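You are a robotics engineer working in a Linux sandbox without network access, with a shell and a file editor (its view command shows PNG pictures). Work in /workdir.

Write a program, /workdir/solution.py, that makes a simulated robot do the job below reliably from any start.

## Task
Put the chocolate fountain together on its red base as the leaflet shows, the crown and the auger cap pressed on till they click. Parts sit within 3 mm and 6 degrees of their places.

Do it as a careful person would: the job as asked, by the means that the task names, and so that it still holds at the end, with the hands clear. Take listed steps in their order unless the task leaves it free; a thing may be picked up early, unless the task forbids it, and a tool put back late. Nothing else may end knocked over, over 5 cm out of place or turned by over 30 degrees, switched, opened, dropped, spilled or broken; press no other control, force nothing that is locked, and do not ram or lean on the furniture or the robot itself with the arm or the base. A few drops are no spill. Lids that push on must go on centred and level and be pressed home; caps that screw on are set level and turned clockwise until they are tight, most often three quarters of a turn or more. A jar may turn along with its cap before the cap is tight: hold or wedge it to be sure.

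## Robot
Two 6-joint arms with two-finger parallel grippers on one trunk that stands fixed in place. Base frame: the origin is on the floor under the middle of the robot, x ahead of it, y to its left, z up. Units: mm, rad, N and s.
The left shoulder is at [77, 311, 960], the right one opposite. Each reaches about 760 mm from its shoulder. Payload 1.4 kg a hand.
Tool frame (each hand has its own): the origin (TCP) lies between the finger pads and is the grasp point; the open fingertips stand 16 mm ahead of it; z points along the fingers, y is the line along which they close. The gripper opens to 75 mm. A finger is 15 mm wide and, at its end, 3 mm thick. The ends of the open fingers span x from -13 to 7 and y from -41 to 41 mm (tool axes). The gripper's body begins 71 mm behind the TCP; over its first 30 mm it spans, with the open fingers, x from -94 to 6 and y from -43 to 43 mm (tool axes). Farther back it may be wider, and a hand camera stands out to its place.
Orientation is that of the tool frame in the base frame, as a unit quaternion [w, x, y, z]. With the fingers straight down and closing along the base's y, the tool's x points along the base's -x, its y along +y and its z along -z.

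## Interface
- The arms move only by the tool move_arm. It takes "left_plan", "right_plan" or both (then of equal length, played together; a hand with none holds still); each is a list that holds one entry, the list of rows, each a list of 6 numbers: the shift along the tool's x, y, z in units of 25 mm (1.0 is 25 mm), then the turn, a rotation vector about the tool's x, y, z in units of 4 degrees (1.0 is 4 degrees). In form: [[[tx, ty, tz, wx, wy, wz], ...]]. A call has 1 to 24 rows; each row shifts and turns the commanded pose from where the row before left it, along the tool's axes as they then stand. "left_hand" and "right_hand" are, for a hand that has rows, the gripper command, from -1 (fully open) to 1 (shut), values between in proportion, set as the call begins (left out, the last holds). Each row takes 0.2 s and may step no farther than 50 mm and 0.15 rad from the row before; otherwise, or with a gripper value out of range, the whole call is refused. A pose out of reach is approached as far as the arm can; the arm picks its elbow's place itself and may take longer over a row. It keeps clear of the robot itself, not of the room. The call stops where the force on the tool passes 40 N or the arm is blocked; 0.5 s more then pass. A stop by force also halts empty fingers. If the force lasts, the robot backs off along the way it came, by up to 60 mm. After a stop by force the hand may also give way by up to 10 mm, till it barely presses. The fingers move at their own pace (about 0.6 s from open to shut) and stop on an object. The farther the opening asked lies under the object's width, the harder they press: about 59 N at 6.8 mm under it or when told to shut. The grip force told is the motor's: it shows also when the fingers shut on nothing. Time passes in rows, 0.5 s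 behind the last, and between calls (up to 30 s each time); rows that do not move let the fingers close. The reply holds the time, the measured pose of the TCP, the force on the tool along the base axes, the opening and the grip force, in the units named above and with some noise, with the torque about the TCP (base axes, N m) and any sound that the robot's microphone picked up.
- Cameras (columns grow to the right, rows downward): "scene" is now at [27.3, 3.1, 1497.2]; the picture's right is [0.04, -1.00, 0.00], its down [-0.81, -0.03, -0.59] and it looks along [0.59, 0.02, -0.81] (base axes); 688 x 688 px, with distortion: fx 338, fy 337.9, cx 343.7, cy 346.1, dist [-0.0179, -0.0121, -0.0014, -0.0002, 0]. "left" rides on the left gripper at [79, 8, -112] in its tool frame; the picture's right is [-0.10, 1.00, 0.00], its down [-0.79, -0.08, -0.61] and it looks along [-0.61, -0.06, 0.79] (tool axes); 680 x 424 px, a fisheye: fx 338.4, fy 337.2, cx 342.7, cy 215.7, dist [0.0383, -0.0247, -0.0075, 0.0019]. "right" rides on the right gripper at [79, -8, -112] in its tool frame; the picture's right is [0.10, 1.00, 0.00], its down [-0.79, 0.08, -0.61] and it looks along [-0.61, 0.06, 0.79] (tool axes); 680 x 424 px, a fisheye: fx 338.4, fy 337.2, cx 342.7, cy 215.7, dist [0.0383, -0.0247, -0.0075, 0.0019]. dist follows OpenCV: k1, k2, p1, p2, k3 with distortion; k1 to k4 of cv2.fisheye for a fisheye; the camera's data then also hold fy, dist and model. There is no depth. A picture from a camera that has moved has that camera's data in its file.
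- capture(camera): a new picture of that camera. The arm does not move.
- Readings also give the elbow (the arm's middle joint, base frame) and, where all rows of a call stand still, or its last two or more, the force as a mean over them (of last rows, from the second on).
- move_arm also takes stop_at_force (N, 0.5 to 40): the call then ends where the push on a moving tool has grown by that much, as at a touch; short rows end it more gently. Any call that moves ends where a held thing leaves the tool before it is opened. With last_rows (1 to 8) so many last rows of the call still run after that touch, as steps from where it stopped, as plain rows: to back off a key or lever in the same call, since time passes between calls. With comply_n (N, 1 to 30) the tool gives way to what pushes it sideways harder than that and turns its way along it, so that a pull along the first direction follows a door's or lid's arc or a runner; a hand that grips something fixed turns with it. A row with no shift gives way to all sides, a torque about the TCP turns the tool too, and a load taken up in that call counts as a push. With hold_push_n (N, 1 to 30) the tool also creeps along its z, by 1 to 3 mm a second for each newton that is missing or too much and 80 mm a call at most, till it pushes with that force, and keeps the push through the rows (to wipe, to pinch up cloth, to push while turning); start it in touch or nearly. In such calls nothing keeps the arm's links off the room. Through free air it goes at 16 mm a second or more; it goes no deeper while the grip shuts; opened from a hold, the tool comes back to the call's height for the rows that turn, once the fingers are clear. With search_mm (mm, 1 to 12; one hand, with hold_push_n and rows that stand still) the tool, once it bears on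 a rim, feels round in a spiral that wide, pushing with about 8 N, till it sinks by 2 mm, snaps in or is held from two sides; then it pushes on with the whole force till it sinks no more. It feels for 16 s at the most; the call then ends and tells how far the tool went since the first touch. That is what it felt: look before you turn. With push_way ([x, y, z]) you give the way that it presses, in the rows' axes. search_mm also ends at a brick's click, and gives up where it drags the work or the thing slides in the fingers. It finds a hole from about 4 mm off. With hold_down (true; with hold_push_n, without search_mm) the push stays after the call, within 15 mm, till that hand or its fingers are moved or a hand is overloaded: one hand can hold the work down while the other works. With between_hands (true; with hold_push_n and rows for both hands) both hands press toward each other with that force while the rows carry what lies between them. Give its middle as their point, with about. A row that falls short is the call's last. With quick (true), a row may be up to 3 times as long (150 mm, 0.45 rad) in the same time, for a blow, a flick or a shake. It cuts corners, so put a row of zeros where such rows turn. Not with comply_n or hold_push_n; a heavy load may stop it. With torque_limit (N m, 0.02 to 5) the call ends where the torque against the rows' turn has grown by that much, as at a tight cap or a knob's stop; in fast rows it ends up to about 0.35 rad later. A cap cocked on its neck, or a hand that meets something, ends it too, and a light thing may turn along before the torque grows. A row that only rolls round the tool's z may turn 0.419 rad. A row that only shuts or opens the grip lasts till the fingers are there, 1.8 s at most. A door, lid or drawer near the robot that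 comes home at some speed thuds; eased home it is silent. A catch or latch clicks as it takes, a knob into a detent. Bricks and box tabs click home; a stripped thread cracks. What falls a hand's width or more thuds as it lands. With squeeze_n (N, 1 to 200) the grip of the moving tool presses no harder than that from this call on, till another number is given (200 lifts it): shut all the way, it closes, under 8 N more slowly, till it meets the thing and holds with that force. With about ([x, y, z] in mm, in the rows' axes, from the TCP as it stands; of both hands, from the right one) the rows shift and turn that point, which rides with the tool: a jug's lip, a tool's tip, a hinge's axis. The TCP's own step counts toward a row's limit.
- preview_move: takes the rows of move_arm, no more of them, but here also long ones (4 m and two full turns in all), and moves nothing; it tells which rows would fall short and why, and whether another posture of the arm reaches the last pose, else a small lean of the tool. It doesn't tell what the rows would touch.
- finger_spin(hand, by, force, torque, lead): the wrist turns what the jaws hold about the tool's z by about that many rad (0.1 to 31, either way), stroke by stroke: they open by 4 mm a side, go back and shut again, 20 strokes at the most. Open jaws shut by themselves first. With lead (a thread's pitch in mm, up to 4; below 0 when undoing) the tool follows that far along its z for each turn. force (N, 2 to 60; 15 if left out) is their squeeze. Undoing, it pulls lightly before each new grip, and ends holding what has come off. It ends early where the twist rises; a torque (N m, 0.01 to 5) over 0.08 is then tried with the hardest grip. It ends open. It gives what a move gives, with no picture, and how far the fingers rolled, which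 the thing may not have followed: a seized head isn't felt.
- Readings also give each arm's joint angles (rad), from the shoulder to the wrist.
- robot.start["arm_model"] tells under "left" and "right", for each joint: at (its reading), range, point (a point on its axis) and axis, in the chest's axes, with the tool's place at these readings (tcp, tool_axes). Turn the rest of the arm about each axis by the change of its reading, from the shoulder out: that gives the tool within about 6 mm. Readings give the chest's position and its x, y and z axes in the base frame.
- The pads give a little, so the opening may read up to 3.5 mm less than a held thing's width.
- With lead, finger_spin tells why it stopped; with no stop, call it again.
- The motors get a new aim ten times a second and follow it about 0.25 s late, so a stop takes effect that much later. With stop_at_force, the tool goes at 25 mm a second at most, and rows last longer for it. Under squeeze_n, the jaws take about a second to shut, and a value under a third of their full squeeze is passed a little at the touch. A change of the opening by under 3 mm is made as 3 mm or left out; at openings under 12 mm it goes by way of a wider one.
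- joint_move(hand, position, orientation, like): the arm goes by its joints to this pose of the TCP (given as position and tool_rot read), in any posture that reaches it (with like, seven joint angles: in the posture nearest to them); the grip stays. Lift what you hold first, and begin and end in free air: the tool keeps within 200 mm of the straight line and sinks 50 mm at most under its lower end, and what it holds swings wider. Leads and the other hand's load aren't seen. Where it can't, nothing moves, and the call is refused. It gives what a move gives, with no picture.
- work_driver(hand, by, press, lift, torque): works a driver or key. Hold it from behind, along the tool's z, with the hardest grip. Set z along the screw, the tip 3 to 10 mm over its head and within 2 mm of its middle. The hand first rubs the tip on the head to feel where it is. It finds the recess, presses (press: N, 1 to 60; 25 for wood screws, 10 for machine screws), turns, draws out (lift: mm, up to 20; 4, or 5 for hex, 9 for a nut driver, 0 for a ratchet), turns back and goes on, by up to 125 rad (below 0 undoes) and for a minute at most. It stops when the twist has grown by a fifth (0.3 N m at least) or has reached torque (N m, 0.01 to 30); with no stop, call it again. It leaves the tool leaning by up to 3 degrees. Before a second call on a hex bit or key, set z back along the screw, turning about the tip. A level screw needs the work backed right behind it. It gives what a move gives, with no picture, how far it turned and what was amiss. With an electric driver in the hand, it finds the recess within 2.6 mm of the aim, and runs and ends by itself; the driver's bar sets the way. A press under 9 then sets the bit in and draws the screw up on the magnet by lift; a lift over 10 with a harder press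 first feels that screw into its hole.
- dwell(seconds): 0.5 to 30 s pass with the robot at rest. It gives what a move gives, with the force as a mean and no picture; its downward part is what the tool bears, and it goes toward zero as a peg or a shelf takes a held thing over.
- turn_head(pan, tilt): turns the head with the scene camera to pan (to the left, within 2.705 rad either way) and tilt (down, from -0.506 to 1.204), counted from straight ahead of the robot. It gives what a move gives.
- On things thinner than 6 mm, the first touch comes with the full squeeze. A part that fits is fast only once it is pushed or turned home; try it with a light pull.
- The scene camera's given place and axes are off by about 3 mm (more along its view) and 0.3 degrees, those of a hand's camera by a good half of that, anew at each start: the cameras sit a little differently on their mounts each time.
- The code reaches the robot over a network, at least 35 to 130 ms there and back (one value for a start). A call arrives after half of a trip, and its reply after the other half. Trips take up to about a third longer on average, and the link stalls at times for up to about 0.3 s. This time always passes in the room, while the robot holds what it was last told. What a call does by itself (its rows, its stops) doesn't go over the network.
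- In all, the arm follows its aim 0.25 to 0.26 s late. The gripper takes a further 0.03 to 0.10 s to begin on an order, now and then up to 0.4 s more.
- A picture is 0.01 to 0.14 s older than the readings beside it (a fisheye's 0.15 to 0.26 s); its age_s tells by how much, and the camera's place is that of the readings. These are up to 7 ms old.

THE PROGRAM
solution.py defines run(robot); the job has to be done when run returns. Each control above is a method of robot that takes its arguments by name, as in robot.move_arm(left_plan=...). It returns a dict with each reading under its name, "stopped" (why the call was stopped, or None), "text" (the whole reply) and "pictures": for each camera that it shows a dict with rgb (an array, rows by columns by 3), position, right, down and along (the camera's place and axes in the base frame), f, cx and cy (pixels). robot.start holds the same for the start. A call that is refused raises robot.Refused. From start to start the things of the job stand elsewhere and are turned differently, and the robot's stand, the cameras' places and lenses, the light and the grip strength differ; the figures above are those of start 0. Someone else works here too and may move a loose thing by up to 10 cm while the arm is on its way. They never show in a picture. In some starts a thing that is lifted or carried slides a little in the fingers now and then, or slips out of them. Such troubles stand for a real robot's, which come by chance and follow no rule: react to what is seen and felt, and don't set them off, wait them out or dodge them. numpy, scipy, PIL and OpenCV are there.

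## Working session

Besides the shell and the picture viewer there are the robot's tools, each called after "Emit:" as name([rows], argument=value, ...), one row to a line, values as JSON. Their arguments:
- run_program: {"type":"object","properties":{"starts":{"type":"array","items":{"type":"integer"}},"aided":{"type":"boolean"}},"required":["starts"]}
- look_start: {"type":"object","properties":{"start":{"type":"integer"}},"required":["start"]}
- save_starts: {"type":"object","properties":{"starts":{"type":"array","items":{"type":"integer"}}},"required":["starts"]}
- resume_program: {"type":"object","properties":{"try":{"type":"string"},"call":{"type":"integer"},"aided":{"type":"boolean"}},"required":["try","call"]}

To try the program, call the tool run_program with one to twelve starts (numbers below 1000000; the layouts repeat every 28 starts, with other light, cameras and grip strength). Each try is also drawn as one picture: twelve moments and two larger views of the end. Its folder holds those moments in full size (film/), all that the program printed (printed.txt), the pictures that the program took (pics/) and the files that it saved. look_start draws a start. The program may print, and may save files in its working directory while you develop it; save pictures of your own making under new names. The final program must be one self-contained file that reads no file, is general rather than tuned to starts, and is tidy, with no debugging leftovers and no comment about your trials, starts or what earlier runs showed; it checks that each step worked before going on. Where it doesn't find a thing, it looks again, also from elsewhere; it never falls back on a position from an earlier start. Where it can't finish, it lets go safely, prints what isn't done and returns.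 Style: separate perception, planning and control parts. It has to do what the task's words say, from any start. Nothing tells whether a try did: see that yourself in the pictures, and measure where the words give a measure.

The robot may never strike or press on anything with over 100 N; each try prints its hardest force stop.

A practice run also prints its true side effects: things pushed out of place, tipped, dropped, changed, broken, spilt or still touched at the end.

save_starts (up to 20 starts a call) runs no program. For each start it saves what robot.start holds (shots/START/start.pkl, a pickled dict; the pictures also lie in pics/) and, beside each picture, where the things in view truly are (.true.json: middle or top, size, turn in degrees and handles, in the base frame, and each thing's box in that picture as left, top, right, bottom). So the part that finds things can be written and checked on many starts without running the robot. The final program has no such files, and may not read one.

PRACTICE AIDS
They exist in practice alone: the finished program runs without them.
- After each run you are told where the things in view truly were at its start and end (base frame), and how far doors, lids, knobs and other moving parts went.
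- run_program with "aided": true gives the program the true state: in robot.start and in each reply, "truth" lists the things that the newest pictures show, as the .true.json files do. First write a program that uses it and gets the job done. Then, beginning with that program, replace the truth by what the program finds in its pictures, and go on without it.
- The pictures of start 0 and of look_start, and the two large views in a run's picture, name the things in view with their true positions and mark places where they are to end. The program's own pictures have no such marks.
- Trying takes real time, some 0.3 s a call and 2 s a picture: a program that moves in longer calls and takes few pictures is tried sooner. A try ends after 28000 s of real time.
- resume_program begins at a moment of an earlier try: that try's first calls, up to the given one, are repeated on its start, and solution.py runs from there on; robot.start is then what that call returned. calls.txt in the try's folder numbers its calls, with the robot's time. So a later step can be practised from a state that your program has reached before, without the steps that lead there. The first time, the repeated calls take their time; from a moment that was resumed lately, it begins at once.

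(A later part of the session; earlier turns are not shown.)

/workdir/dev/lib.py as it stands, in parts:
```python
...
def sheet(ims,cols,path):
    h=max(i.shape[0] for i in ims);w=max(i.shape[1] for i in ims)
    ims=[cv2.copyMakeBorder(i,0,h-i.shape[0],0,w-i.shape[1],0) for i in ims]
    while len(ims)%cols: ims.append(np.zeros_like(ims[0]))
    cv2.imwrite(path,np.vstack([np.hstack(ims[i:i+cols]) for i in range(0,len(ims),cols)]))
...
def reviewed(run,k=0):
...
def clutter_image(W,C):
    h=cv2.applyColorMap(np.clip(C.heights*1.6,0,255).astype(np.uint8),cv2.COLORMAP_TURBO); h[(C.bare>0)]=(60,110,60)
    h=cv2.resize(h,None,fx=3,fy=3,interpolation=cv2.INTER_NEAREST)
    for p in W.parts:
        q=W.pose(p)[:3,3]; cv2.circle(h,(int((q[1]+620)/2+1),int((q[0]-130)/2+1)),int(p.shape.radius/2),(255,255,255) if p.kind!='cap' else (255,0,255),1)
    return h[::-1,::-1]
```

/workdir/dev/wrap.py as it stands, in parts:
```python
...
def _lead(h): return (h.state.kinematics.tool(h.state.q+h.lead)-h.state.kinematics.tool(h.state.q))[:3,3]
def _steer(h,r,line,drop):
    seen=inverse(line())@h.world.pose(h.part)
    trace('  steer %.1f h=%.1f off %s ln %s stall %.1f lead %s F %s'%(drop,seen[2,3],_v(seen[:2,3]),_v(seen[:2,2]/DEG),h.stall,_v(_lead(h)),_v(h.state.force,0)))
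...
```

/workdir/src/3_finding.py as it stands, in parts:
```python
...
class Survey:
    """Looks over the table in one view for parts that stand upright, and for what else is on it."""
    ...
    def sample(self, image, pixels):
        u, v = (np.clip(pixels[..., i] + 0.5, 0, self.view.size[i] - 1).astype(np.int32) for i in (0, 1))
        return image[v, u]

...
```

Emit:
run_program(starts=[56,67,68,69,70,71,72,73,74,75,76,77])

```text
start 56: the program ran to its end; ended at 922 s after 693 calls; force stops 0; side effects: none; picture: runs/031_start56/film.png
truly, at the start (base frame, mm): fountain base middle [582.0, 61.0, 772.0], turned -101.0 degrees; fountain basin middle [559.0, 255.0, 745.0], turned -88.0 degrees; fountain auger middle [600.0, -78.0, 819.0], turned -84.0 degrees; fountain tower middle [480.0, -79.0, 797.0], turned 113.0 degrees; large tier middle [377.0, 243.0, 743.0], turned 34.0 degrees; tier spacer middle [404.0, 116.0, 738.0], turned -105.0 degrees; medium tier middle [545.0, -193.0, 743.0], turned -179.0 degrees; tier spacer middle [338.0, -17.0, 738.0], turned 156.0 degrees; small tier middle [335.0, -162.0, 743.0], turned -55.0 degrees; fountain crown middle [442.0, -187.0, 742.0], turned 10.0 degrees; auger cap middle [428.0, -13.0, 742.0], turned -23.0 degrees; green tea towel middle [477.0, -408.0, 747.0], its own corners [[456.0, -319.0, 731.0], [415.0, -375.0, 731.0], [550.0, -486.0, 731.0], [575.0, -361.0, 732.0]], 27% lying open; pump spring middle [400.0, 433.0, 768.0], turned -90.0 degrees
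truly, at the end (base frame, mm): fountain base middle [582.0, 61.0, 772.0], turned -101.0 degrees; fountain basin middle [583.0, 61.0, 803.0], turned -152.0 degrees; fountain auger middle [582.0, 61.0, 881.0], turned -81.0 degrees; fountain tower middle [582.0, 62.0, 869.0], turned 123.0 degrees; large tier middle [582.0, 61.0, 849.0], turned 16.0 degrees; medium tier middle [582.0, 62.0, 880.0], turned -154.0 degrees; small tier middle [582.0, 61.0, 912.0], turned 35.0 degrees; fountain crown middle [582.0, 62.0, 938.0], turned 46.0 degrees; auger cap middle [582.0, 61.0, 961.0], turned -34.0 degrees; pump spring middle [400.0, 433.0, 768.0], turned -90.0 degrees; valve ball middle [400.0, 493.0, 749.0], turned -90.0 degrees; small parts board middle [400.0, 463.0, 742.0], turned -90.0 degrees; green tea towel middle [477.0, -408.0, 747.0], its own corners [[456.0, -319.0, 731.0], [415.0, -375.0, 731.0], [550.0, -486.0, 731.0], [575.0, -361.0, 732.0]], 27% lying open; pump plunger middle [510.0, 413.0, 774.0], turned -90.0 degrees; sauce crock middle [510.0, 623.0, 782.0], turned -90.0 degrees; pump barrel middle [600.0, 413.0, 794.0], turned -90.0 degrees
All parts are mounted.
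wall 1190 cpu 74

start 67: the program ran to its end; ended at 875 s after 652 calls; force stops 0; side effects: none; picture: runs/031_start67/film.png
truly, at the start (base frame, mm): fountain base middle [530.0, -15.0, 772.0], turned -87.0 degrees; fountain basin middle [533.0, 173.0, 745.0], turned -89.0 degrees; fountain auger middle [564.0, -279.0, 819.0], turned -95.0 degrees; fountain tower middle [489.0, -290.0, 797.0], turned 48.0 degrees; large tier middle [365.0, 183.0, 743.0], turned -103.0 degrees; tier spacer middle [334.0, 43.0, 738.0], turned -5.0 degrees; medium tier middle [491.0, -171.0, 743.0], turned -79.0 degrees; tier spacer middle [313.0, -67.0, 738.0], turned -132.0 degrees; small tier middle [345.0, -304.0, 743.0], turned 41.0 degrees; fountain crown middle [384.0, -187.0, 742.0], turned 124.0 degrees; auger cap middle [653.0, -261.0, 742.0], turned 94.0 degrees; peg stand middle [564.0, -279.0, 741.0], turned -95.0 degrees; pump spring middle [350.0, 333.0, 768.0], turned -90.0 degrees; green tea towel middle [427.0, -508.0, 747.0], its own corners [[406.0, -419.0, 731.0], [365.0, -475.0, 731.0], [500.0, -587.0, 731.0], [525.0, -461.0, 732.0]], 27% lying open; pump plunger middle [460.0, 313.0, 774.0], turned -90.0 degrees; small parts board middle [350.0, 363.0, 742.0], turned -90.0 degrees
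truly, at the end (base frame, mm): fountain base middle [530.0, -15.0, 772.0], turned -87.0 degrees; fountain basin middle [530.0, -15.0, 803.0], turned -106.0 degrees; fountain auger middle [530.0, -15.0, 881.0], turned -53.0 degrees; fountain tower middle [529.0, -14.0, 869.0], turned 120.0 degrees; large tier middle [529.0, -14.0, 849.0], turned -105.0 degrees; medium tier middle [529.0, -15.0, 880.0], turned -103.0 degrees; small tier middle [529.0, -14.0, 912.0], turned 59.0 degrees; fountain crown middle [529.0, -14.0, 938.0], turned 107.0 degrees; auger cap middle [530.0, -15.0, 961.0], turned 155.0 degrees; valve ball middle [350.0, 393.0, 749.0], turned -90.0 degrees; pump spring middle [350.0, 333.0, 768.0], turned -90.0 degrees; sauce crock middle [460.0, 523.0, 782.0], turned -90.0 degrees; small parts board middle [350.0, 363.0, 742.0], turned -90.0 degrees; green tea towel middle [427.0, -508.0, 747.0], its own corners [[406.0, -419.0, 731.0], [365.0, -475.0, 731.0], [500.0, -587.0, 731.0], [525.0, -461.0, 732.0]], 27% lying open; pump plunger middle [460.0, 313.0, 774.0], turned -90.0 degrees; spout head middle [488.0, 397.0, 747.0], turned -90.0 degrees
All parts are mounted.
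wall 1088 cpu 61

start 68: the program ran to its end; ended at 924 s after 716 calls; force stops 0; side effects: none; picture: runs/031_start68/film.png
truly, at the start (base frame, mm): fountain base middle [543.0, -18.0, 772.0], turned -89.0 degrees; fountain basin middle [578.0, 166.0, 745.0], turned -87.0 degrees; fountain auger middle [597.0, -228.0, 819.0], turned -102.0 degrees; fountain tower middle [526.0, -259.0, 797.0], turned -87.0 degrees; large tier middle [397.0, 184.0, 743.0], turned -166.0 degrees; tier spacer middle [380.0, -125.0, 738.0], turned 24.0 degrees; medium tier middle [488.0, -157.0, 743.0], turned 6.0 degrees; tier spacer middle [412.0, 1.0, 738.0], turned 130.0 degrees; small tier middle [428.0, -286.0, 743.0], turned -88.0 degrees; fountain crown middle [313.0, -229.0, 742.0], turned 151.0 degrees; auger cap middle [572.0, -316.0, 742.0], turned -135.0 degrees; peg stand middle [597.0, -228.0, 741.0], turned -102.0 degrees; pump spring middle [400.0, 333.0, 768.0], turned -90.0 degrees; green tea towel middle [477.0, -508.0, 747.0], its own corners [[456.0, -419.0, 731.0], [415.0, -475.0, 731.0], [550.0, -587.0, 731.0], [575.0, -461.0, 732.0]], 27% lying open; small parts board middle [400.0, 363.0, 742.0], turned -90.0 degrees; pump plunger middle [510.0, 313.0, 774.0], turned -90.0 degrees
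truly, at the end (base frame, mm): fountain base middle [544.0, -18.0, 772.0], turned -89.0 degrees; fountain basin middle [544.0, -18.0, 803.0], turned -102.0 degrees; fountain tower middle [545.0, -18.0, 869.0], turned -40.0 degrees; large tier middle [544.0, -18.0, 849.0], turned -174.0 degrees; medium tier middle [545.0, -18.0, 880.0], turned 59.0 degrees; small tier middle [544.0, -18.0, 912.0], turned 27.0 degrees; fountain crown middle [545.0, -18.0, 938.0], turned 152.0 degrees; auger cap middle [544.0, -18.0, 961.0], turned -67.0 degrees; valve ball middle [400.0, 393.0, 749.0], turned -90.0 degrees; pump spring middle [400.0, 333.0, 768.0], turned -90.0 degrees; small parts board middle [400.0, 363.0, 742.0], turned -90.0 degrees; sauce crock middle [510.0, 523.0, 782.0], turned -90.0 degrees; green tea towel middle [477.0, -508.0, 747.0], its own corners [[456.0, -419.0, 731.0], [415.0, -475.0, 731.0], [550.0, -587.0, 731.0], [575.0, -461.0, 732.0]], 27% lying open; pump plunger middle [510.0, 313.0, 774.0], turned -90.0 degrees; spout head middle [538.0, 397.0, 747.0], turned -90.0 degrees; pump barrel middle [600.0, 312.0, 794.0], turned -90.0 degrees
All parts are mounted.
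wall 1244 cpu 67

start 69: the program ran to its end; ended at 899 s after 715 calls; force stops 0; side effects: none; picture: runs/031_start69/film.png
truly, at the start (base frame, mm): fountain base middle [446.0, 32.0, 772.0], turned -87.0 degrees; fountain basin middle [479.0, 234.0, 745.0], turned -88.0 degrees; fountain auger middle [492.0, -240.0, 819.0], turned -95.0 degrees; fountain tower middle [519.0, -100.0, 797.0], turned 104.0 degrees; large tier middle [312.0, 228.0, 743.0], turned -90.0 degrees; tier spacer middle [311.0, 2.0, 738.0], turned -110.0 degrees; medium tier middle [415.0, -135.0, 743.0], turned -100.0 degrees; tier spacer middle [235.0, 48.0, 738.0], turned 80.0 degrees; small tier middle [265.0, -237.0, 743.0], turned 6.0 degrees; fountain crown middle [292.0, -108.0, 742.0], turned 74.0 degrees; auger cap middle [298.0, 74.0, 742.0], turned -54.0 degrees; pump spring middle [300.0, 383.0, 768.0], turned -90.0 degrees; pump plunger middle [410.0, 363.0, 774.0], turned -90.0 degrees; peg stand middle [492.0, -240.0, 741.0], turned -95.0 degrees; pump barrel middle [500.0, 363.0, 794.0], turned -90.0 degrees; small parts board middle [300.0, 413.0, 742.0], turned -90.0 degrees
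truly, at the end (base frame, mm): fountain base middle [446.0, 32.0, 772.0], turned -87.0 degrees; fountain basin middle [446.0, 32.0, 803.0], turned -166.0 degrees; fountain auger middle [446.0, 31.0, 881.0], turned -54.0 degrees; fountain tower middle [447.0, 32.0, 869.0], turned 123.0 degrees; large tier middle [446.0, 32.0, 849.0], turned -95.0 degrees; medium tier middle [447.0, 32.0, 880.0], turned -107.0 degrees; small tier middle [446.0, 32.0, 912.0], turned 29.0 degrees; fountain crown middle [447.0, 32.0, 938.0], turned 93.0 degrees; auger cap middle [446.0, 31.0, 961.0], turned -30.0 degrees; pump spring middle [300.0, 383.0, 768.0], turned -90.0 degrees; valve ball middle [300.0, 443.0, 749.0], turned -90.0 degrees; green tea towel middle [377.0, -458.0, 747.0], its own corners [[356.0, -369.0, 731.0], [315.0, -425.0, 731.0], [450.0, -537.0, 731.0], [475.0, -411.0, 732.0]], 27% lying open; small parts board middle [300.0, 413.0, 742.0], turned -90.0 degrees; pump plunger middle [410.0, 363.0, 774.0], turned -90.0 degrees; sauce crock middle [410.0, 573.0, 782.0], turned -90.0 degrees; spout head middle [438.0, 448.0, 747.0], turned -90.0 degrees
All parts are mounted.
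wall 1237 cpu 76

start 70: the program ran to its end; ended at 918 s after 694 calls; force stops 0; side effects: none; picture: runs/031_start70/film.png
truly, at the start (base frame, mm): fountain base middle [520.0, 90.0, 772.0], turned 94.0 degrees; fountain basin middle [547.0, 266.0, 745.0], turned -90.0 degrees; fountain auger middle [583.0, -141.0, 819.0], turned -80.0 degrees; fountain tower middle [457.0, -204.0, 797.0], turned 170.0 degrees; large tier middle [357.0, 285.0, 743.0], turned -160.0 degrees; tier spacer middle [299.0, 146.0, 738.0], turned -117.0 degrees; medium tier middle [467.0, -76.0, 743.0], turned -3.0 degrees; tier spacer middle [327.0, 65.0, 738.0], turned -146.0 degrees; small tier middle [345.0, -121.0, 743.0], turned 161.0 degrees; fountain crown middle [367.0, -14.0, 742.0], turned 81.0 degrees; auger cap middle [582.0, -55.0, 742.0], turned -120.0 degrees; green tea towel middle [427.0, -408.0, 747.0], its own corners [[406.0, -319.0, 731.0], [365.0, -375.0, 731.0], [500.0, -487.0, 731.0], [525.0, -361.0, 732.0]], 27% lying open; pump spring middle [350.0, 433.0, 768.0], turned -90.0 degrees; pump plunger middle [460.0, 413.0, 774.0], turned -90.0 degrees; small parts board middle [350.0, 463.0, 742.0], turned -90.0 degrees; pump barrel middle [550.0, 412.0, 794.0], turned -90.0 degrees
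truly, at the end (base frame, mm): fountain base middle [520.0, 90.0, 772.0], turned 94.0 degrees; fountain basin middle [521.0, 90.0, 803.0], turned -143.0 degrees; fountain auger middle [522.0, 90.0, 881.0], turned -21.0 degrees; fountain tower middle [521.0, 91.0, 869.0], turned -175.0 degrees; large tier middle [521.0, 90.0, 849.0], turned -135.0 degrees; medium tier middle [521.0, 91.0, 880.0], turned 9.0 degrees; small tier middle [520.0, 91.0, 912.0], turned -139.0 degrees; fountain crown middle [521.0, 91.0, 938.0], turned 124.0 degrees; auger cap middle [523.0, 89.0, 961.0], turned 173.0 degrees; pump spring middle [350.0, 433.0, 768.0], turned -90.0 degrees; valve ball middle [350.0, 493.0, 749.0], turned -90.0 degrees; small parts board middle [350.0, 463.0, 742.0], turned -90.0 degrees; green tea towel middle [427.0, -408.0, 747.0], its own corners [[406.0, -319.0, 731.0], [365.0, -375.0, 731.0], [500.0, -487.0, 731.0], [525.0, -361.0, 732.0]], 27% lying open; pump plunger middle [460.0, 413.0, 774.0], turned -90.0 degrees; pump barrel middle [550.0, 412.0, 794.0], turned -90.0 degrees; sauce crock middle [460.0, 623.0, 782.0], turned -90.0 degrees
BUG TypeError('_steer() takes 4 positional arguments but 5 were given')
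Trouble: _steer() takes 4 positional arguments but 5 were given
All parts are mounted.
wall 1158 cpu 63

start 71: the program ran to its end; ended at 848 s after 662 calls; force stops 0; side effects: none; picture: runs/031_start71/film.png
truly, at the start (base frame, mm): fountain base middle [539.0, -15.0, 772.0], turned -80.0 degrees; fountain basin middle [508.0, 172.0, 745.0], turned -89.0 degrees; fountain auger middle [554.0, -270.0, 819.0], turned -83.0 degrees; fountain tower middle [685.0, -280.0, 797.0], turned 94.0 degrees; large tier middle [336.0, 177.0, 743.0], turned -67.0 degrees; tier spacer middle [345.0, 28.0, 738.0], turned 139.0 degrees; medium tier middle [489.0, -171.0, 743.0], turned -78.0 degrees; tier spacer middle [347.0, -80.0, 738.0], turned -175.0 degrees; small tier middle [446.0, -300.0, 743.0], turned -22.0 degrees; fountain crown middle [323.0, -177.0, 742.0], turned -157.0 degrees; auger cap middle [366.0, -245.0, 742.0], turned -45.0 degrees; peg stand middle [554.0, -270.0, 741.0], turned -83.0 degrees; green tea towel middle [427.0, -508.0, 747.0], its own corners [[406.0, -419.0, 731.0], [365.0, -475.0, 731.0], [500.0, -587.0, 731.0], [525.0, -461.0, 732.0]], 27% lying open; pump spring middle [350.0, 333.0, 768.0], turned -90.0 degrees; pump plunger middle [460.0, 313.0, 774.0], turned -90.0 degrees; small parts board middle [350.0, 363.0, 742.0], turned -90.0 degrees
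truly, at the end (base frame, mm): fountain base middle [539.0, -15.0, 772.0], turned -80.0 degrees; fountain basin middle [540.0, -15.0, 803.0], turned -89.0 degrees; fountain auger middle [539.0, -15.0, 881.0], turned -42.0 degrees; large tier middle [540.0, -15.0, 849.0], turned -81.0 degrees; medium tier middle [539.0, -15.0, 880.0], turned -96.0 degrees; small tier middle [539.0, -15.0, 912.0], turned 96.0 degrees; fountain crown middle [540.0, -15.0, 938.0], turned -169.0 degrees; auger cap middle [539.0, -15.0, 961.0], turned -33.0 degrees; valve ball middle [350.0, 393.0, 749.0], turned -90.0 degrees; pump spring middle [350.0, 333.0, 768.0], turned -90.0 degrees; sauce crock middle [460.0, 523.0, 782.0], turned -90.0 degrees; small parts board middle [350.0, 363.0, 742.0], turned -90.0 degrees; green tea towel middle [427.0, -508.0, 747.0], its own corners [[406.0, -419.0, 731.0], [365.0, -475.0, 731.0], [500.0, -587.0, 731.0], [525.0, -461.0, 732.0]], 27% lying open; pump plunger middle [460.0, 313.0, 774.0], turned -90.0 degrees; spout head middle [488.0, 397.0, 747.0], turned -90.0 degrees; pump barrel middle [550.0, 312.0, 794.0], turned -90.0 degrees
All parts are mounted.
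wall 1133 cpu 63

start 72: the program ran to its end; ended at 837 s after 648 calls; force stops 0; side effects: none; picture: runs/031_start72/film.png
truly, at the start (base frame, mm): fountain base middle [555.0, 85.0, 772.0], turned 109.0 degrees; fountain basin middle [580.0, 268.0, 745.0], turned -90.0 degrees; fountain auger middle [650.0, -175.0, 819.0], turned -102.0 degrees; fountain tower middle [455.0, -171.0, 797.0], turned -76.0 degrees; large tier middle [420.0, 334.0, 743.0], turned -179.0 degrees; tier spacer middle [400.0, 108.0, 738.0], turned 172.0 degrees; medium tier middle [521.0, -74.0, 743.0], turned -97.0 degrees; tier spacer middle [374.0, 187.0, 738.0], turned -147.0 degrees; small tier middle [368.0, -151.0, 743.0], turned 30.0 degrees; fountain crown middle [373.0, -39.0, 742.0], turned 103.0 degrees; auger cap middle [620.0, -87.0, 742.0], turned -176.0 degrees; green tea towel middle [477.0, -408.0, 747.0], its own corners [[456.0, -319.0, 731.0], [415.0, -375.0, 731.0], [550.0, -486.0, 731.0], [575.0, -361.0, 732.0]], 27% lying open; peg stand middle [650.0, -175.0, 741.0], turned -102.0 degrees; pump spring middle [400.0, 433.0, 768.0], turned -90.0 degrees
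truly, at the end (base frame, mm): fountain base middle [555.0, 85.0, 772.0], turned 109.0 degrees; fountain basin middle [555.0, 85.0, 803.0], turned -144.0 degrees; fountain auger middle [555.0, 86.0, 881.0], turned -59.0 degrees; fountain tower middle [555.0, 85.0, 869.0], turned -64.0 degrees; large tier middle [554.0, 86.0, 849.0], turned 98.0 degrees; medium tier middle [555.0, 85.0, 880.0], turned -102.0 degrees; small tier middle [554.0, 85.0, 912.0], turned 48.0 degrees; fountain crown middle [555.0, 85.0, 938.0], turned 67.0 degrees; auger cap middle [555.0, 85.0, 961.0], turned 136.0 degrees; pump spring middle [400.0, 433.0, 768.0], turned -90.0 degrees; valve ball middle [400.0, 493.0, 749.0], turned -90.0 degrees; small parts board middle [400.0, 463.0, 742.0], turned -90.0 degrees; green tea towel middle [477.0, -408.0, 747.0], its own corners [[456.0, -319.0, 731.0], [415.0, -375.0, 731.0], [550.0, -486.0, 731.0], [575.0, -361.0, 732.0]], 27% lying open; pump plunger middle [510.0, 413.0, 774.0], turned -90.0 degrees; sauce crock middle [510.0, 623.0, 782.0], turned -90.0 degrees; spout head middle [538.0, 498.0, 747.0], turned -90.0 degrees
Trouble: the crown is not where it was
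All parts are mounted.
wall 1052 cpu 64

start 73: the program ran to its end; ended at 1032 s after 766 calls; force stops 0; side effects: none; picture: runs/031_start73/film.png
truly, at the start (base frame, mm): fountain base middle [427.0, 44.0, 772.0], turned 99.0 degrees; fountain basin middle [386.0, 244.0, 745.0], turned -88.0 degrees; fountain auger middle [466.0, -145.0, 819.0], turned -93.0 degrees; fountain tower middle [383.0, -95.0, 797.0], turned -61.0 degrees; large tier middle [220.0, 282.0, 743.0], turned 179.0 degrees; tier spacer middle [261.0, 4.0, 738.0], turned -50.0 degrees; medium tier middle [360.0, -240.0, 743.0], turned -5.0 degrees; tier spacer middle [274.0, 111.0, 738.0], turned -28.0 degrees; small tier middle [204.0, -210.0, 743.0], turned 121.0 degrees; fountain crown middle [295.0, -101.0, 742.0], turned -107.0 degrees; auger cap middle [209.0, 102.0, 742.0], turned 61.0 degrees; pump plunger middle [360.0, 363.0, 774.0], turned -90.0 degrees; pump barrel middle [450.0, 362.0, 794.0], turned -90.0 degrees; pump spring middle [250.0, 383.0, 768.0], turned -90.0 degrees; peg stand middle [466.0, -145.0, 741.0], turned -93.0 degrees; leaflet middle [639.0, 33.0, 863.0], turned -90.0 degrees
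truly, at the end (base frame, mm): fountain base middle [428.0, 43.0, 772.0], turned 99.0 degrees; fountain basin middle [428.0, 43.0, 803.0], turned -72.0 degrees; fountain auger middle [428.0, 44.0, 881.0], turned -64.0 degrees; fountain tower middle [428.0, 43.0, 869.0], turned -85.0 degrees; large tier middle [428.0, 43.0, 849.0], turned 93.0 degrees; medium tier middle [428.0, 43.0, 880.0], turned -16.0 degrees; small tier middle [428.0, 44.0, 911.0], turned 115.0 degrees; fountain crown middle [428.0, 43.0, 938.0], turned -90.0 degrees; auger cap middle [428.0, 44.0, 961.0], turned -163.0 degrees; pump spring middle [250.0, 383.0, 768.0], turned -90.0 degrees; green tea towel middle [327.0, -458.0, 747.0], its own corners [[306.0, -369.0, 731.0], [265.0, -425.0, 731.0], [400.0, -537.0, 731.0], [425.0, -411.0, 732.0]], 27% lying open; pump plunger middle [360.0, 363.0, 774.0], turned -90.0 degrees; valve ball middle [250.0, 443.0, 749.0], turned -90.0 degrees; pump barrel middle [450.0, 362.0, 794.0], turned -90.0 degrees; sauce crock middle [360.0, 573.0, 782.0], turned -90.0 degrees; spout head middle [388.0, 447.0, 747.0], turned -90.0 degrees
All parts are mounted.
wall 1330 cpu 105

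start 74: the program ran to its end; ended at 397 s after 281 calls; force stops 0; side effects: none; picture: runs/031_start74/film.png
truly, at the start (base frame, mm): fountain base middle [440.0, 64.0, 772.0], turned -90.0 degrees; fountain basin middle [490.0, 244.0, 745.0], turned -91.0 degrees; fountain auger middle [521.0, -66.0, 819.0], turned -62.0 degrees; fountain tower middle [462.0, -184.0, 797.0], turned 72.0 degrees; large tier middle [322.0, 305.0, 743.0], turned -165.0 degrees; tier spacer middle [294.0, 111.0, 738.0], turned 59.0 degrees; medium tier middle [415.0, -89.0, 743.0], turned -98.0 degrees; tier spacer middle [292.0, 4.0, 738.0], turned -89.0 degrees; small tier middle [282.0, -177.0, 743.0], turned 143.0 degrees; fountain crown middle [274.0, -74.0, 742.0], turned -66.0 degrees; auger cap middle [549.0, 31.0, 742.0], turned -55.0 degrees; peg stand middle [521.0, -66.0, 741.0], turned -62.0 degrees; pump spring middle [300.0, 433.0, 768.0], turned -90.0 degrees; pump plunger middle [410.0, 413.0, 774.0], turned -90.0 degrees; pump barrel middle [500.0, 412.0, 794.0], turned -90.0 degrees; small parts board middle [300.0, 463.0, 742.0], turned -90.0 degrees
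truly, at the end (base frame, mm): fountain base middle [440.0, 64.0, 772.0], turned -90.0 degrees; fountain basin middle [441.0, 64.0, 803.0], turned -150.0 degrees; fountain auger middle [441.0, 63.0, 881.0], turned -63.0 degrees; fountain tower middle [440.0, 64.0, 869.0], turned 126.0 degrees; large tier middle [322.0, 305.0, 743.0], turned -165.0 degrees; tier spacer middle [294.0, 111.0, 738.0], turned 59.0 degrees; medium tier middle [415.0, -89.0, 743.0], turned -98.0 degrees; tier spacer middle [292.0, 4.0, 738.0], turned -89.0 degrees; small tier middle [282.0, -177.0, 743.0], turned 143.0 degrees; fountain crown middle [274.0, -74.0, 742.0], turned -66.0 degrees; auger cap middle [356.0, -18.0, 742.0], turned 23.0 degrees; pump spring middle [300.0, 433.0, 768.0], turned -90.0 degrees; valve ball middle [300.0, 493.0, 749.0], turned -90.0 degrees; pump plunger middle [410.0, 413.0, 774.0], turned -90.0 degrees; green tea towel middle [377.0, -408.0, 747.0], its own corners [[356.0, -319.0, 731.0], [315.0, -375.0, 731.0], [450.0, -487.0, 731.0], [475.0, -361.0, 732.0]], 27% lying open; small parts board middle [300.0, 463.0, 742.0], turned -90.0 degrees
Trouble: the basin is out of reach
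Trouble: the large tier is out of reach
Trouble: the large tier is out of reach
Trouble: the large tier is out of reach
Trouble: the large tier is out of reach
Trouble: the large tier is out of reach
Trouble: the large tier is out of reach
Trouble: the large tier is out of reach
Trouble: the large tier is out of reach
Trouble: the large tier is out of reach
Not mounted: large tier, spacer, medium tier, spacer, small tier, crown, cap
wall 548 cpu 88

start 75: the program ran to its end; ended at 354 s after 236 calls; force stops 0; side effects: none; picture: runs/031_start75/film.png
truly, at the start (base frame, mm): fountain base middle [494.0, 42.0, 772.0], turned -94.0 degrees; fountain basin middle [521.0, 224.0, 745.0], turned -89.0 degrees; fountain auger middle [573.0, -236.0, 819.0], turned -93.0 degrees; fountain tower middle [326.0, -203.0, 797.0], turned 94.0 degrees; large tier middle [342.0, 213.0, 743.0], turned 174.0 degrees; tier spacer middle [304.0, 14.0, 738.0], turned -132.0 degrees; medium tier middle [500.0, -110.0, 743.0], turned -91.0 degrees; tier spacer middle [312.0, 105.0, 738.0], turned -175.0 degrees; small tier middle [426.0, -232.0, 743.0], turned -7.0 degrees; fountain crown middle [394.0, -78.0, 742.0], turned -177.0 degrees; auger cap middle [598.0, -51.0, 742.0], turned 175.0 degrees; pump spring middle [350.0, 383.0, 768.0], turned -90.0 degrees; peg stand middle [573.0, -236.0, 741.0], turned -93.0 degrees; green tea towel middle [427.0, -458.0, 747.0], its own corners [[406.0, -369.0, 731.0], [365.0, -425.0, 731.0], [500.0, -537.0, 731.0], [525.0, -411.0, 732.0]], 27% lying open; pump plunger middle [460.0, 363.0, 774.0], turned -90.0 degrees; small parts board middle [350.0, 413.0, 742.0], turned -90.0 degrees
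truly, at the end (base frame, mm): fountain base middle [494.0, 42.0, 772.0], turned -94.0 degrees; fountain basin middle [495.0, 42.0, 803.0], turned -154.0 degrees; fountain auger middle [494.0, 42.0, 881.0], turned -52.0 degrees; fountain tower middle [495.0, 42.0, 869.0], turned 64.0 degrees; large tier middle [342.0, 213.0, 743.0], turned 174.0 degrees; tier spacer middle [304.0, 14.0, 738.0], turned -132.0 degrees; medium tier middle [500.0, -110.0, 743.0], turned -91.0 degrees; tier spacer middle [312.0, 105.0, 738.0], turned -175.0 degrees; small tier middle [426.0, -232.0, 743.0], turned -7.0 degrees; fountain crown middle [394.0, -78.0, 742.0], turned -177.0 degrees; auger cap middle [598.0, -51.0, 742.0], turned 175.0 degrees; pump spring middle [350.0, 383.0, 768.0], turned -90.0 degrees; valve ball middle [350.0, 443.0, 749.0], turned -90.0 degrees; small parts board middle [350.0, 413.0, 742.0], turned -90.0 degrees; green tea towel middle [427.0, -458.0, 747.0], its own corners [[406.0, -369.0, 731.0], [365.0, -425.0, 731.0], [500.0, -537.0, 731.0], [525.0, -411.0, 732.0]], 27% lying open; pump plunger middle [460.0, 363.0, 774.0], turned -90.0 degrees
Trouble: the large tier is out of reach
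Trouble: the large tier is out of reach
Trouble: the large tier is out of reach
Trouble: the large tier is out of reach
Trouble: the large tier is out of reach
Trouble: the large tier is out of reach
Trouble: the large tier is out of reach
Trouble: the large tier is out of reach
Trouble: the large tier is out of reach
Not mounted: large tier, spacer, medium tier, spacer, small tier, crown, cap
wall 508 cpu 79

start 76: the program ran to its end; ended at 976 s after 713 calls; force stops 0; side effects: none; picture: runs/031_start76/film.png
truly, at the start (base frame, mm): fountain base middle [413.0, 44.0, 772.0], turned -94.0 degrees; fountain basin middle [431.0, 227.0, 745.0], turned -93.0 degrees; fountain auger middle [450.0, -227.0, 819.0], turned -110.0 degrees; fountain tower middle [358.0, -241.0, 797.0], turned 36.0 degrees; large tier middle [244.0, 234.0, 743.0], turned -122.0 degrees; tier spacer middle [273.0, -72.0, 738.0], turned -68.0 degrees; medium tier middle [388.0, -106.0, 743.0], turned -83.0 degrees; tier spacer middle [220.0, 5.0, 738.0], turned -114.0 degrees; small tier middle [266.0, -230.0, 743.0], turned -84.0 degrees; fountain crown middle [188.0, -112.0, 742.0], turned 3.0 degrees; auger cap middle [481.0, -92.0, 742.0], turned 58.0 degrees; peg stand middle [450.0, -227.0, 741.0], turned -110.0 degrees; green tea towel middle [327.0, -458.0, 747.0], its own corners [[306.0, -369.0, 731.0], [265.0, -425.0, 731.0], [400.0, -537.0, 731.0], [425.0, -411.0, 732.0]], 27% lying open; pump plunger middle [360.0, 363.0, 774.0], turned -90.0 degrees; pump barrel middle [450.0, 362.0, 794.0], turned -90.0 degrees; pump spring middle [250.0, 383.0, 768.0], turned -90.0 degrees
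truly, at the end (base frame, mm): fountain base middle [414.0, 44.0, 772.0], turned -94.0 degrees; fountain basin middle [414.0, 44.0, 803.0], turned -87.0 degrees; fountain auger middle [413.0, 44.0, 881.0], turned -105.0 degrees; fountain tower middle [414.0, 44.0, 869.0], turned 49.0 degrees; large tier middle [414.0, 45.0, 849.0], turned -163.0 degrees; medium tier middle [414.0, 44.0, 880.0], turned -107.0 degrees; small tier middle [414.0, 44.0, 911.0], turned -41.0 degrees; fountain crown middle [414.0, 44.0, 938.0], turned -9.0 degrees; auger cap middle [414.0, 44.0, 961.0], turned 100.0 degrees; pump spring middle [250.0, 383.0, 768.0], turned -90.0 degrees; green tea towel middle [327.0, -458.0, 747.0], its own corners [[306.0, -369.0, 731.0], [265.0, -425.0, 731.0], [400.0, -537.0, 731.0], [425.0, -411.0, 732.0]], 27% lying open; pump plunger middle [360.0, 363.0, 774.0], turned -90.0 degrees; valve ball middle [250.0, 443.0, 749.0], turned -90.0 degrees; sauce crock middle [360.0, 573.0, 782.0], turned -90.0 degrees; pump barrel middle [450.0, 362.0, 794.0], turned -90.0 degrees; spout head middle [388.0, 447.0, 747.0], turned -90.0 degrees
All parts are mounted.
wall 1302 cpu 84

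start 77: the program ran to its end; ended at 664 s after 495 calls; force stops 0; side effects: none; picture: runs/031_start77/film.png
truly, at the start (base frame, mm): fountain base middle [398.0, 39.0, 772.0], turned -86.0 degrees; fountain basin middle [430.0, 229.0, 745.0], turned -92.0 degrees; fountain auger middle [527.0, -222.0, 819.0], turned -94.0 degrees; fountain tower middle [416.0, -241.0, 797.0], turned 100.0 degrees; large tier middle [236.0, 188.0, 743.0], turned -174.0 degrees; tier spacer middle [227.0, 300.0, 738.0], turned 140.0 degrees; medium tier middle [382.0, -143.0, 743.0], turned -162.0 degrees; tier spacer middle [260.0, -49.0, 738.0], turned 107.0 degrees; small tier middle [254.0, -254.0, 743.0], turned 15.0 degrees; fountain crown middle [275.0, 44.0, 742.0], turned 79.0 degrees; auger cap middle [230.0, -184.0, 742.0], turned 9.0 degrees; green tea towel middle [327.0, -458.0, 747.0], its own corners [[306.0, -369.0, 731.0], [265.0, -425.0, 731.0], [400.0, -537.0, 731.0], [425.0, -411.0, 732.0]], 27% lying open; peg stand middle [527.0, -222.0, 741.0], turned -94.0 degrees; orange napkin middle [550.0, -431.0, 748.0], its own corners [[585.0, -424.0, 731.0], [628.0, -464.0, 738.0], [615.0, -472.0, 734.0], [469.0, -329.0, 731.0]], 23% lying open; leaflet middle [639.0, 37.0, 863.0], turned -89.0 degrees; pump plunger middle [360.0, 363.0, 774.0], turned -90.0 degrees
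truly, at the end (base frame, mm): fountain base middle [373.0, -10.0, 772.0], turned -86.0 degrees; fountain basin middle [373.0, -9.0, 803.0], turned -105.0 degrees; fountain auger middle [373.0, -10.0, 881.0], turned -83.0 degrees; fountain tower middle [373.0, -9.0, 869.0], turned 94.0 degrees; large tier middle [373.0, -9.0, 849.0], turned 144.0 degrees; medium tier middle [373.0, -9.0, 881.0], turned 168.0 degrees; tier spacer middle [260.0, -49.0, 738.0], turned 107.0 degrees; small tier middle [254.0, -254.0, 743.0], turned 15.0 degrees; fountain crown middle [280.0, -134.0, 742.0], turned -13.0 degrees; auger cap middle [230.0, -184.0, 742.0], turned 9.0 degrees; pump spring middle [250.0, 383.0, 768.0], turned -90.0 degrees; green tea towel middle [327.0, -458.0, 747.0], its own corners [[306.0, -369.0, 731.0], [265.0, -425.0, 731.0], [400.0, -537.0, 731.0], [425.0, -411.0, 732.0]], 27% lying open; pump plunger middle [360.0, 363.0, 774.0], turned -90.0 degrees; valve ball middle [250.0, 443.0, 749.0], turned -90.0 degrees; pump barrel middle [450.0, 362.0, 794.0], turned -90.0 degrees; sauce crock middle [360.0, 573.0, 782.0], turned -90.0 degrees
Trouble: the spacer is out of reach
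Trouble: the spacer is out of reach
Trouble: the spacer is out of reach
Trouble: the spacer is out of reach
Trouble: the spacer is out of reach
Trouble: the spacer is out of reach
Trouble: the spacer is out of reach
Trouble: the spacer is out of reach
Trouble: the spacer is out of reach
Not mounted: spacer, small tier, crown, cap
wall 913 cpu 124
```

```bash
cd /workdir/dev; export OMP_NUM_THREADS=1 OPENBLAS_NUM_THREADS=1; sed -i 's/^def _steer(h,r,line,drop):/def _steer(h,r,line,drop,*a):/' wrap.py; for s in 74 75 77; do echo == $s; grep -E "FOUND|PICK|TROUBLE|NOT " ../runs/031_start$s/trace.txt | cut -c1-210 | awk '!s[substr($0,index($0," "))]++' | head -24; done; cat > t_f.py <<'E'
from lib import *
ims=[]
for a in sys.argv[1:]:
    run,k=a.split(':'); W,P,v=reviewed(run,int(k)); C=P.clutter
    im=v.rgb[...,::-1].copy(); im[C.taken[0]]*=[0.6,0.6,1]
    ims+=[cv2.resize(im[220:540,60:630].astype(np.uint8),None,fx=1.15,fy=1.15),clutter_image(W,C)]
sheet(ims,2,'a.png')
E
python t_f.py 031_start74:-9 031_start75:-9 031_start77:-9
```

```text
== 74
[27] FOUND spa 289,4,730 spa 290,111,730 bas 437,64,730 cro 271,-74,730 med 412,-89,730 bsn 487,246,730 sml 279,-177,730 cap 546,32,730 lar 318,307,730 tow 460,-184,730 stn 518,-66,730
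[27] PICK cap 546,32,730 left tilt 20 yaw -54 cost 6.4 RELAY to 352,-16,730
[67] FOUND cap 352,-18,730
[67] TROUBLE in advance : the basin is out of reach
[68] PICK basin 487,246,730 left tilt 38 yaw -12 cost 5.1 
[133] PICK auger 518,-66,740 left tilt 55 yaw -36 cost 0.2 
[198] PICK tower 460,-183,730 right tilt 58 yaw -6 cost 0.8 
[273] TROUBLE in advance : the large tier is out of reach
== 75
[27] FOUND spa 303,110,730 spa 295,20,730 cap 590,-46,730 cro 385,-73,730 tow 317,-198,730 bas 486,47,730 bsn 513,229,730 med 492,-106,730 sml 418,-227,730 lar 334,218,730 stn 564,-231,730
[27] PICK basin 513,229,730 left tilt 38 yaw 6 cost 1.6 
[85] PICK auger 565,-231,740 right tilt 55 yaw 6 cost 0.5 
[150] PICK tower 317,-199,730 right tilt 58 yaw 78 cost 1.4 
[228] TROUBLE in advance : the large tier is out of reach
== 77
[27] FOUND spa 261,-50,730 spa 230,301,730 cap 231,-185,730 lar 238,188,730 bas 400,39,730 bsn 433,230,730 med 383,-144,730 sml 255,-255,730 stn 529,-223,730 tow 417,-242,730 cro 276,44,730
[27] PICK crown 276,44,730 right tilt 20 yaw 150 cost 3.7 RELAY to 280,-136,730
[68] FOUND cro 280,-135,730 bas 375,-11,730
[68] PICK basin 432,229,730 right tilt 45 yaw 54 cost 0.1 
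[160] PICK auger 529,-224,740 right tilt 55 yaw 36 cost 0.3 
[225] PICK tower 416,-242,730 left tilt 58 yaw -42 cost 0.1 
[299] PICK large tier 237,188,730 right tilt 54 yaw 90 cost 0.7 
[363] PICK spacer 229,301,730 right tilt 48 yaw 90 cost 2.6 
[426] PICK medium tier 383,-144,730 right tilt 50 yaw 78 cost 0.6 
[487] TROUBLE in advance : the spacer is out of reach
```

View /workdir/dev/a.png

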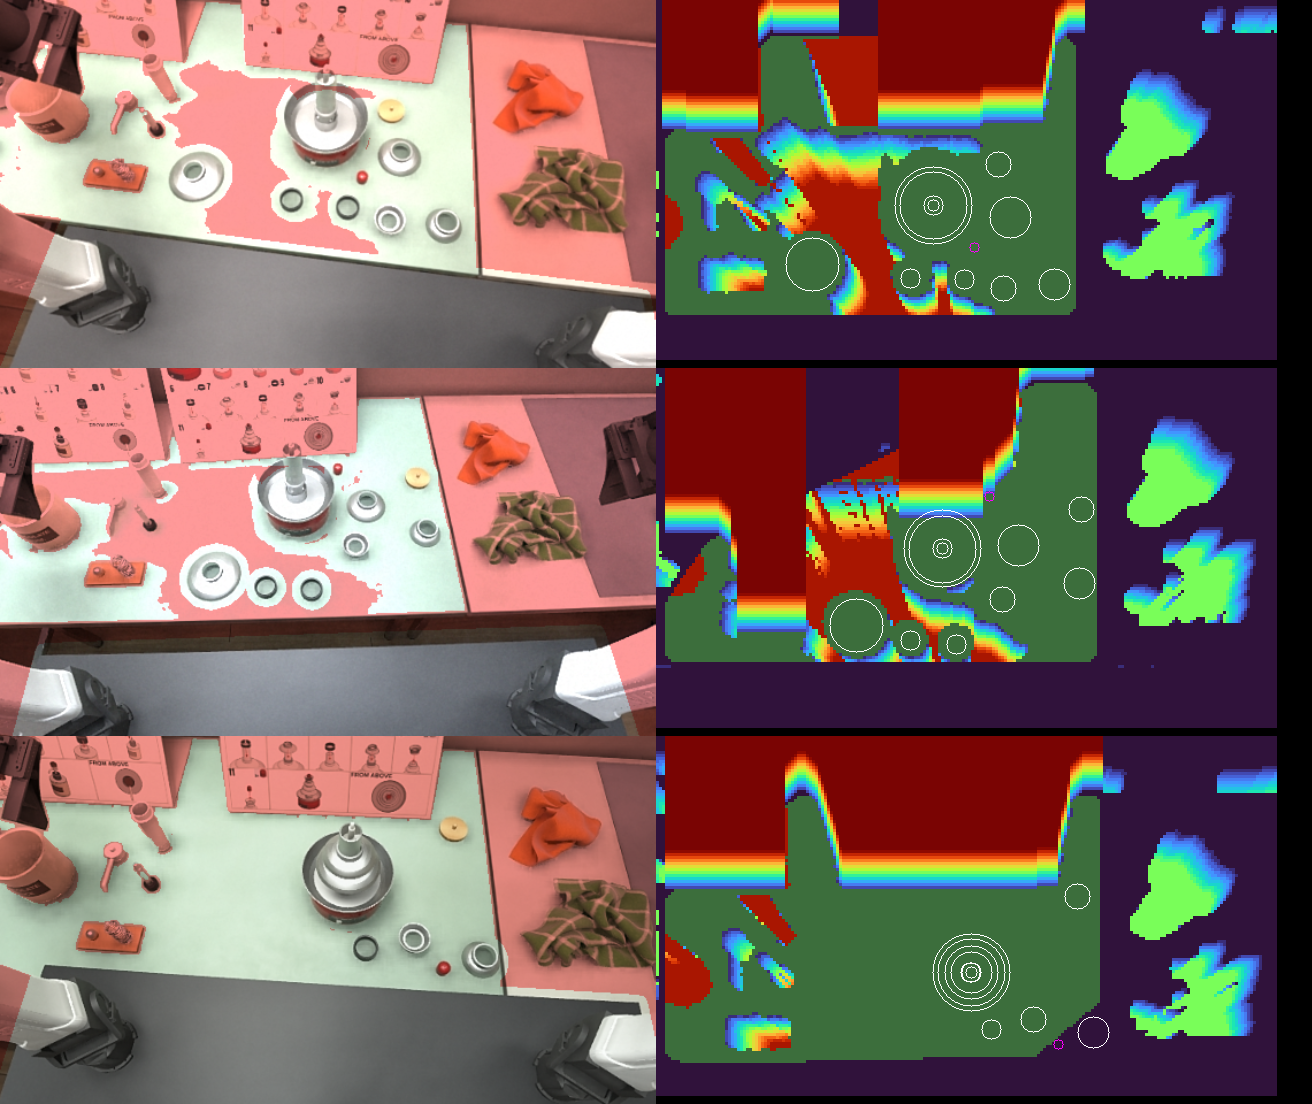

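```bash
cd /workdir/dev; export OMP_NUM_THREADS=1 OPENBLAS_NUM_THREADS=1; cat > t_g.py <<'E'
from lib import *
ims=[]
for a in sys.argv[1:]:
    run,k=a.split(':'); W,P,v=reviewed(run,int(k)); S=Survey(W,v)
    rgb=cv2.GaussianBlur(v.rgb,(0,0),0.8); L=np.log(rgb+12); sm=S.sample(L,S.middle); g=sm@[-.5,1,-.5]; ref=np.median(sm[g>=np.median(g)],0); D=L-ref
    print(a,'ref',np.exp(ref)-12,[tuple(rgb[y,x].round().astype(int).tolist()) for x,y in ((270,330),(270,380),(280,420),(440,400),(170,400))])
    pink=D@[.5,-1,.5]; warm=D@[1,0,-1]; light=D.mean(2)
    cm=lambda m,s:cv2.applyColorMap(np.clip(128+m*s,0,255).astype(np.uint8),cv2.COLORMAP_TURBO)
    ims+=[i[240:480,60:520] for i in (v.rgb[...,::-1].astype(np.uint8),cm(pink,1280),cm(warm,1280))]
sheet(ims,3,'a.png')
E
python t_g.py 031_start74:-9 031_start75:-9 031_start56:2 031_start77:3
```

```text
031_start74:-9 ref [234.68 249.86 222.64] [(254, 254, 250), (254, 254, 254), (255, 255, 253), (222, 235, 211), (213, 226, 202)]
031_start75:-9 ref [227.1  253.17 241.27] [(255, 255, 254), (253, 254, 255), (233, 255, 248), (217, 248, 232), (166, 163, 152)]
031_start56:2 ref [227.79 238.59 228.6 ] [(255, 255, 255), (255, 255, 255), (255, 255, 255), (231, 240, 231), (214, 231, 216)]
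031_start77:3 ref [180.84 203.06 178.54] [(210, 231, 208), (212, 232, 210), (161, 165, 157), (170, 190, 168), (146, 130, 104)]
```

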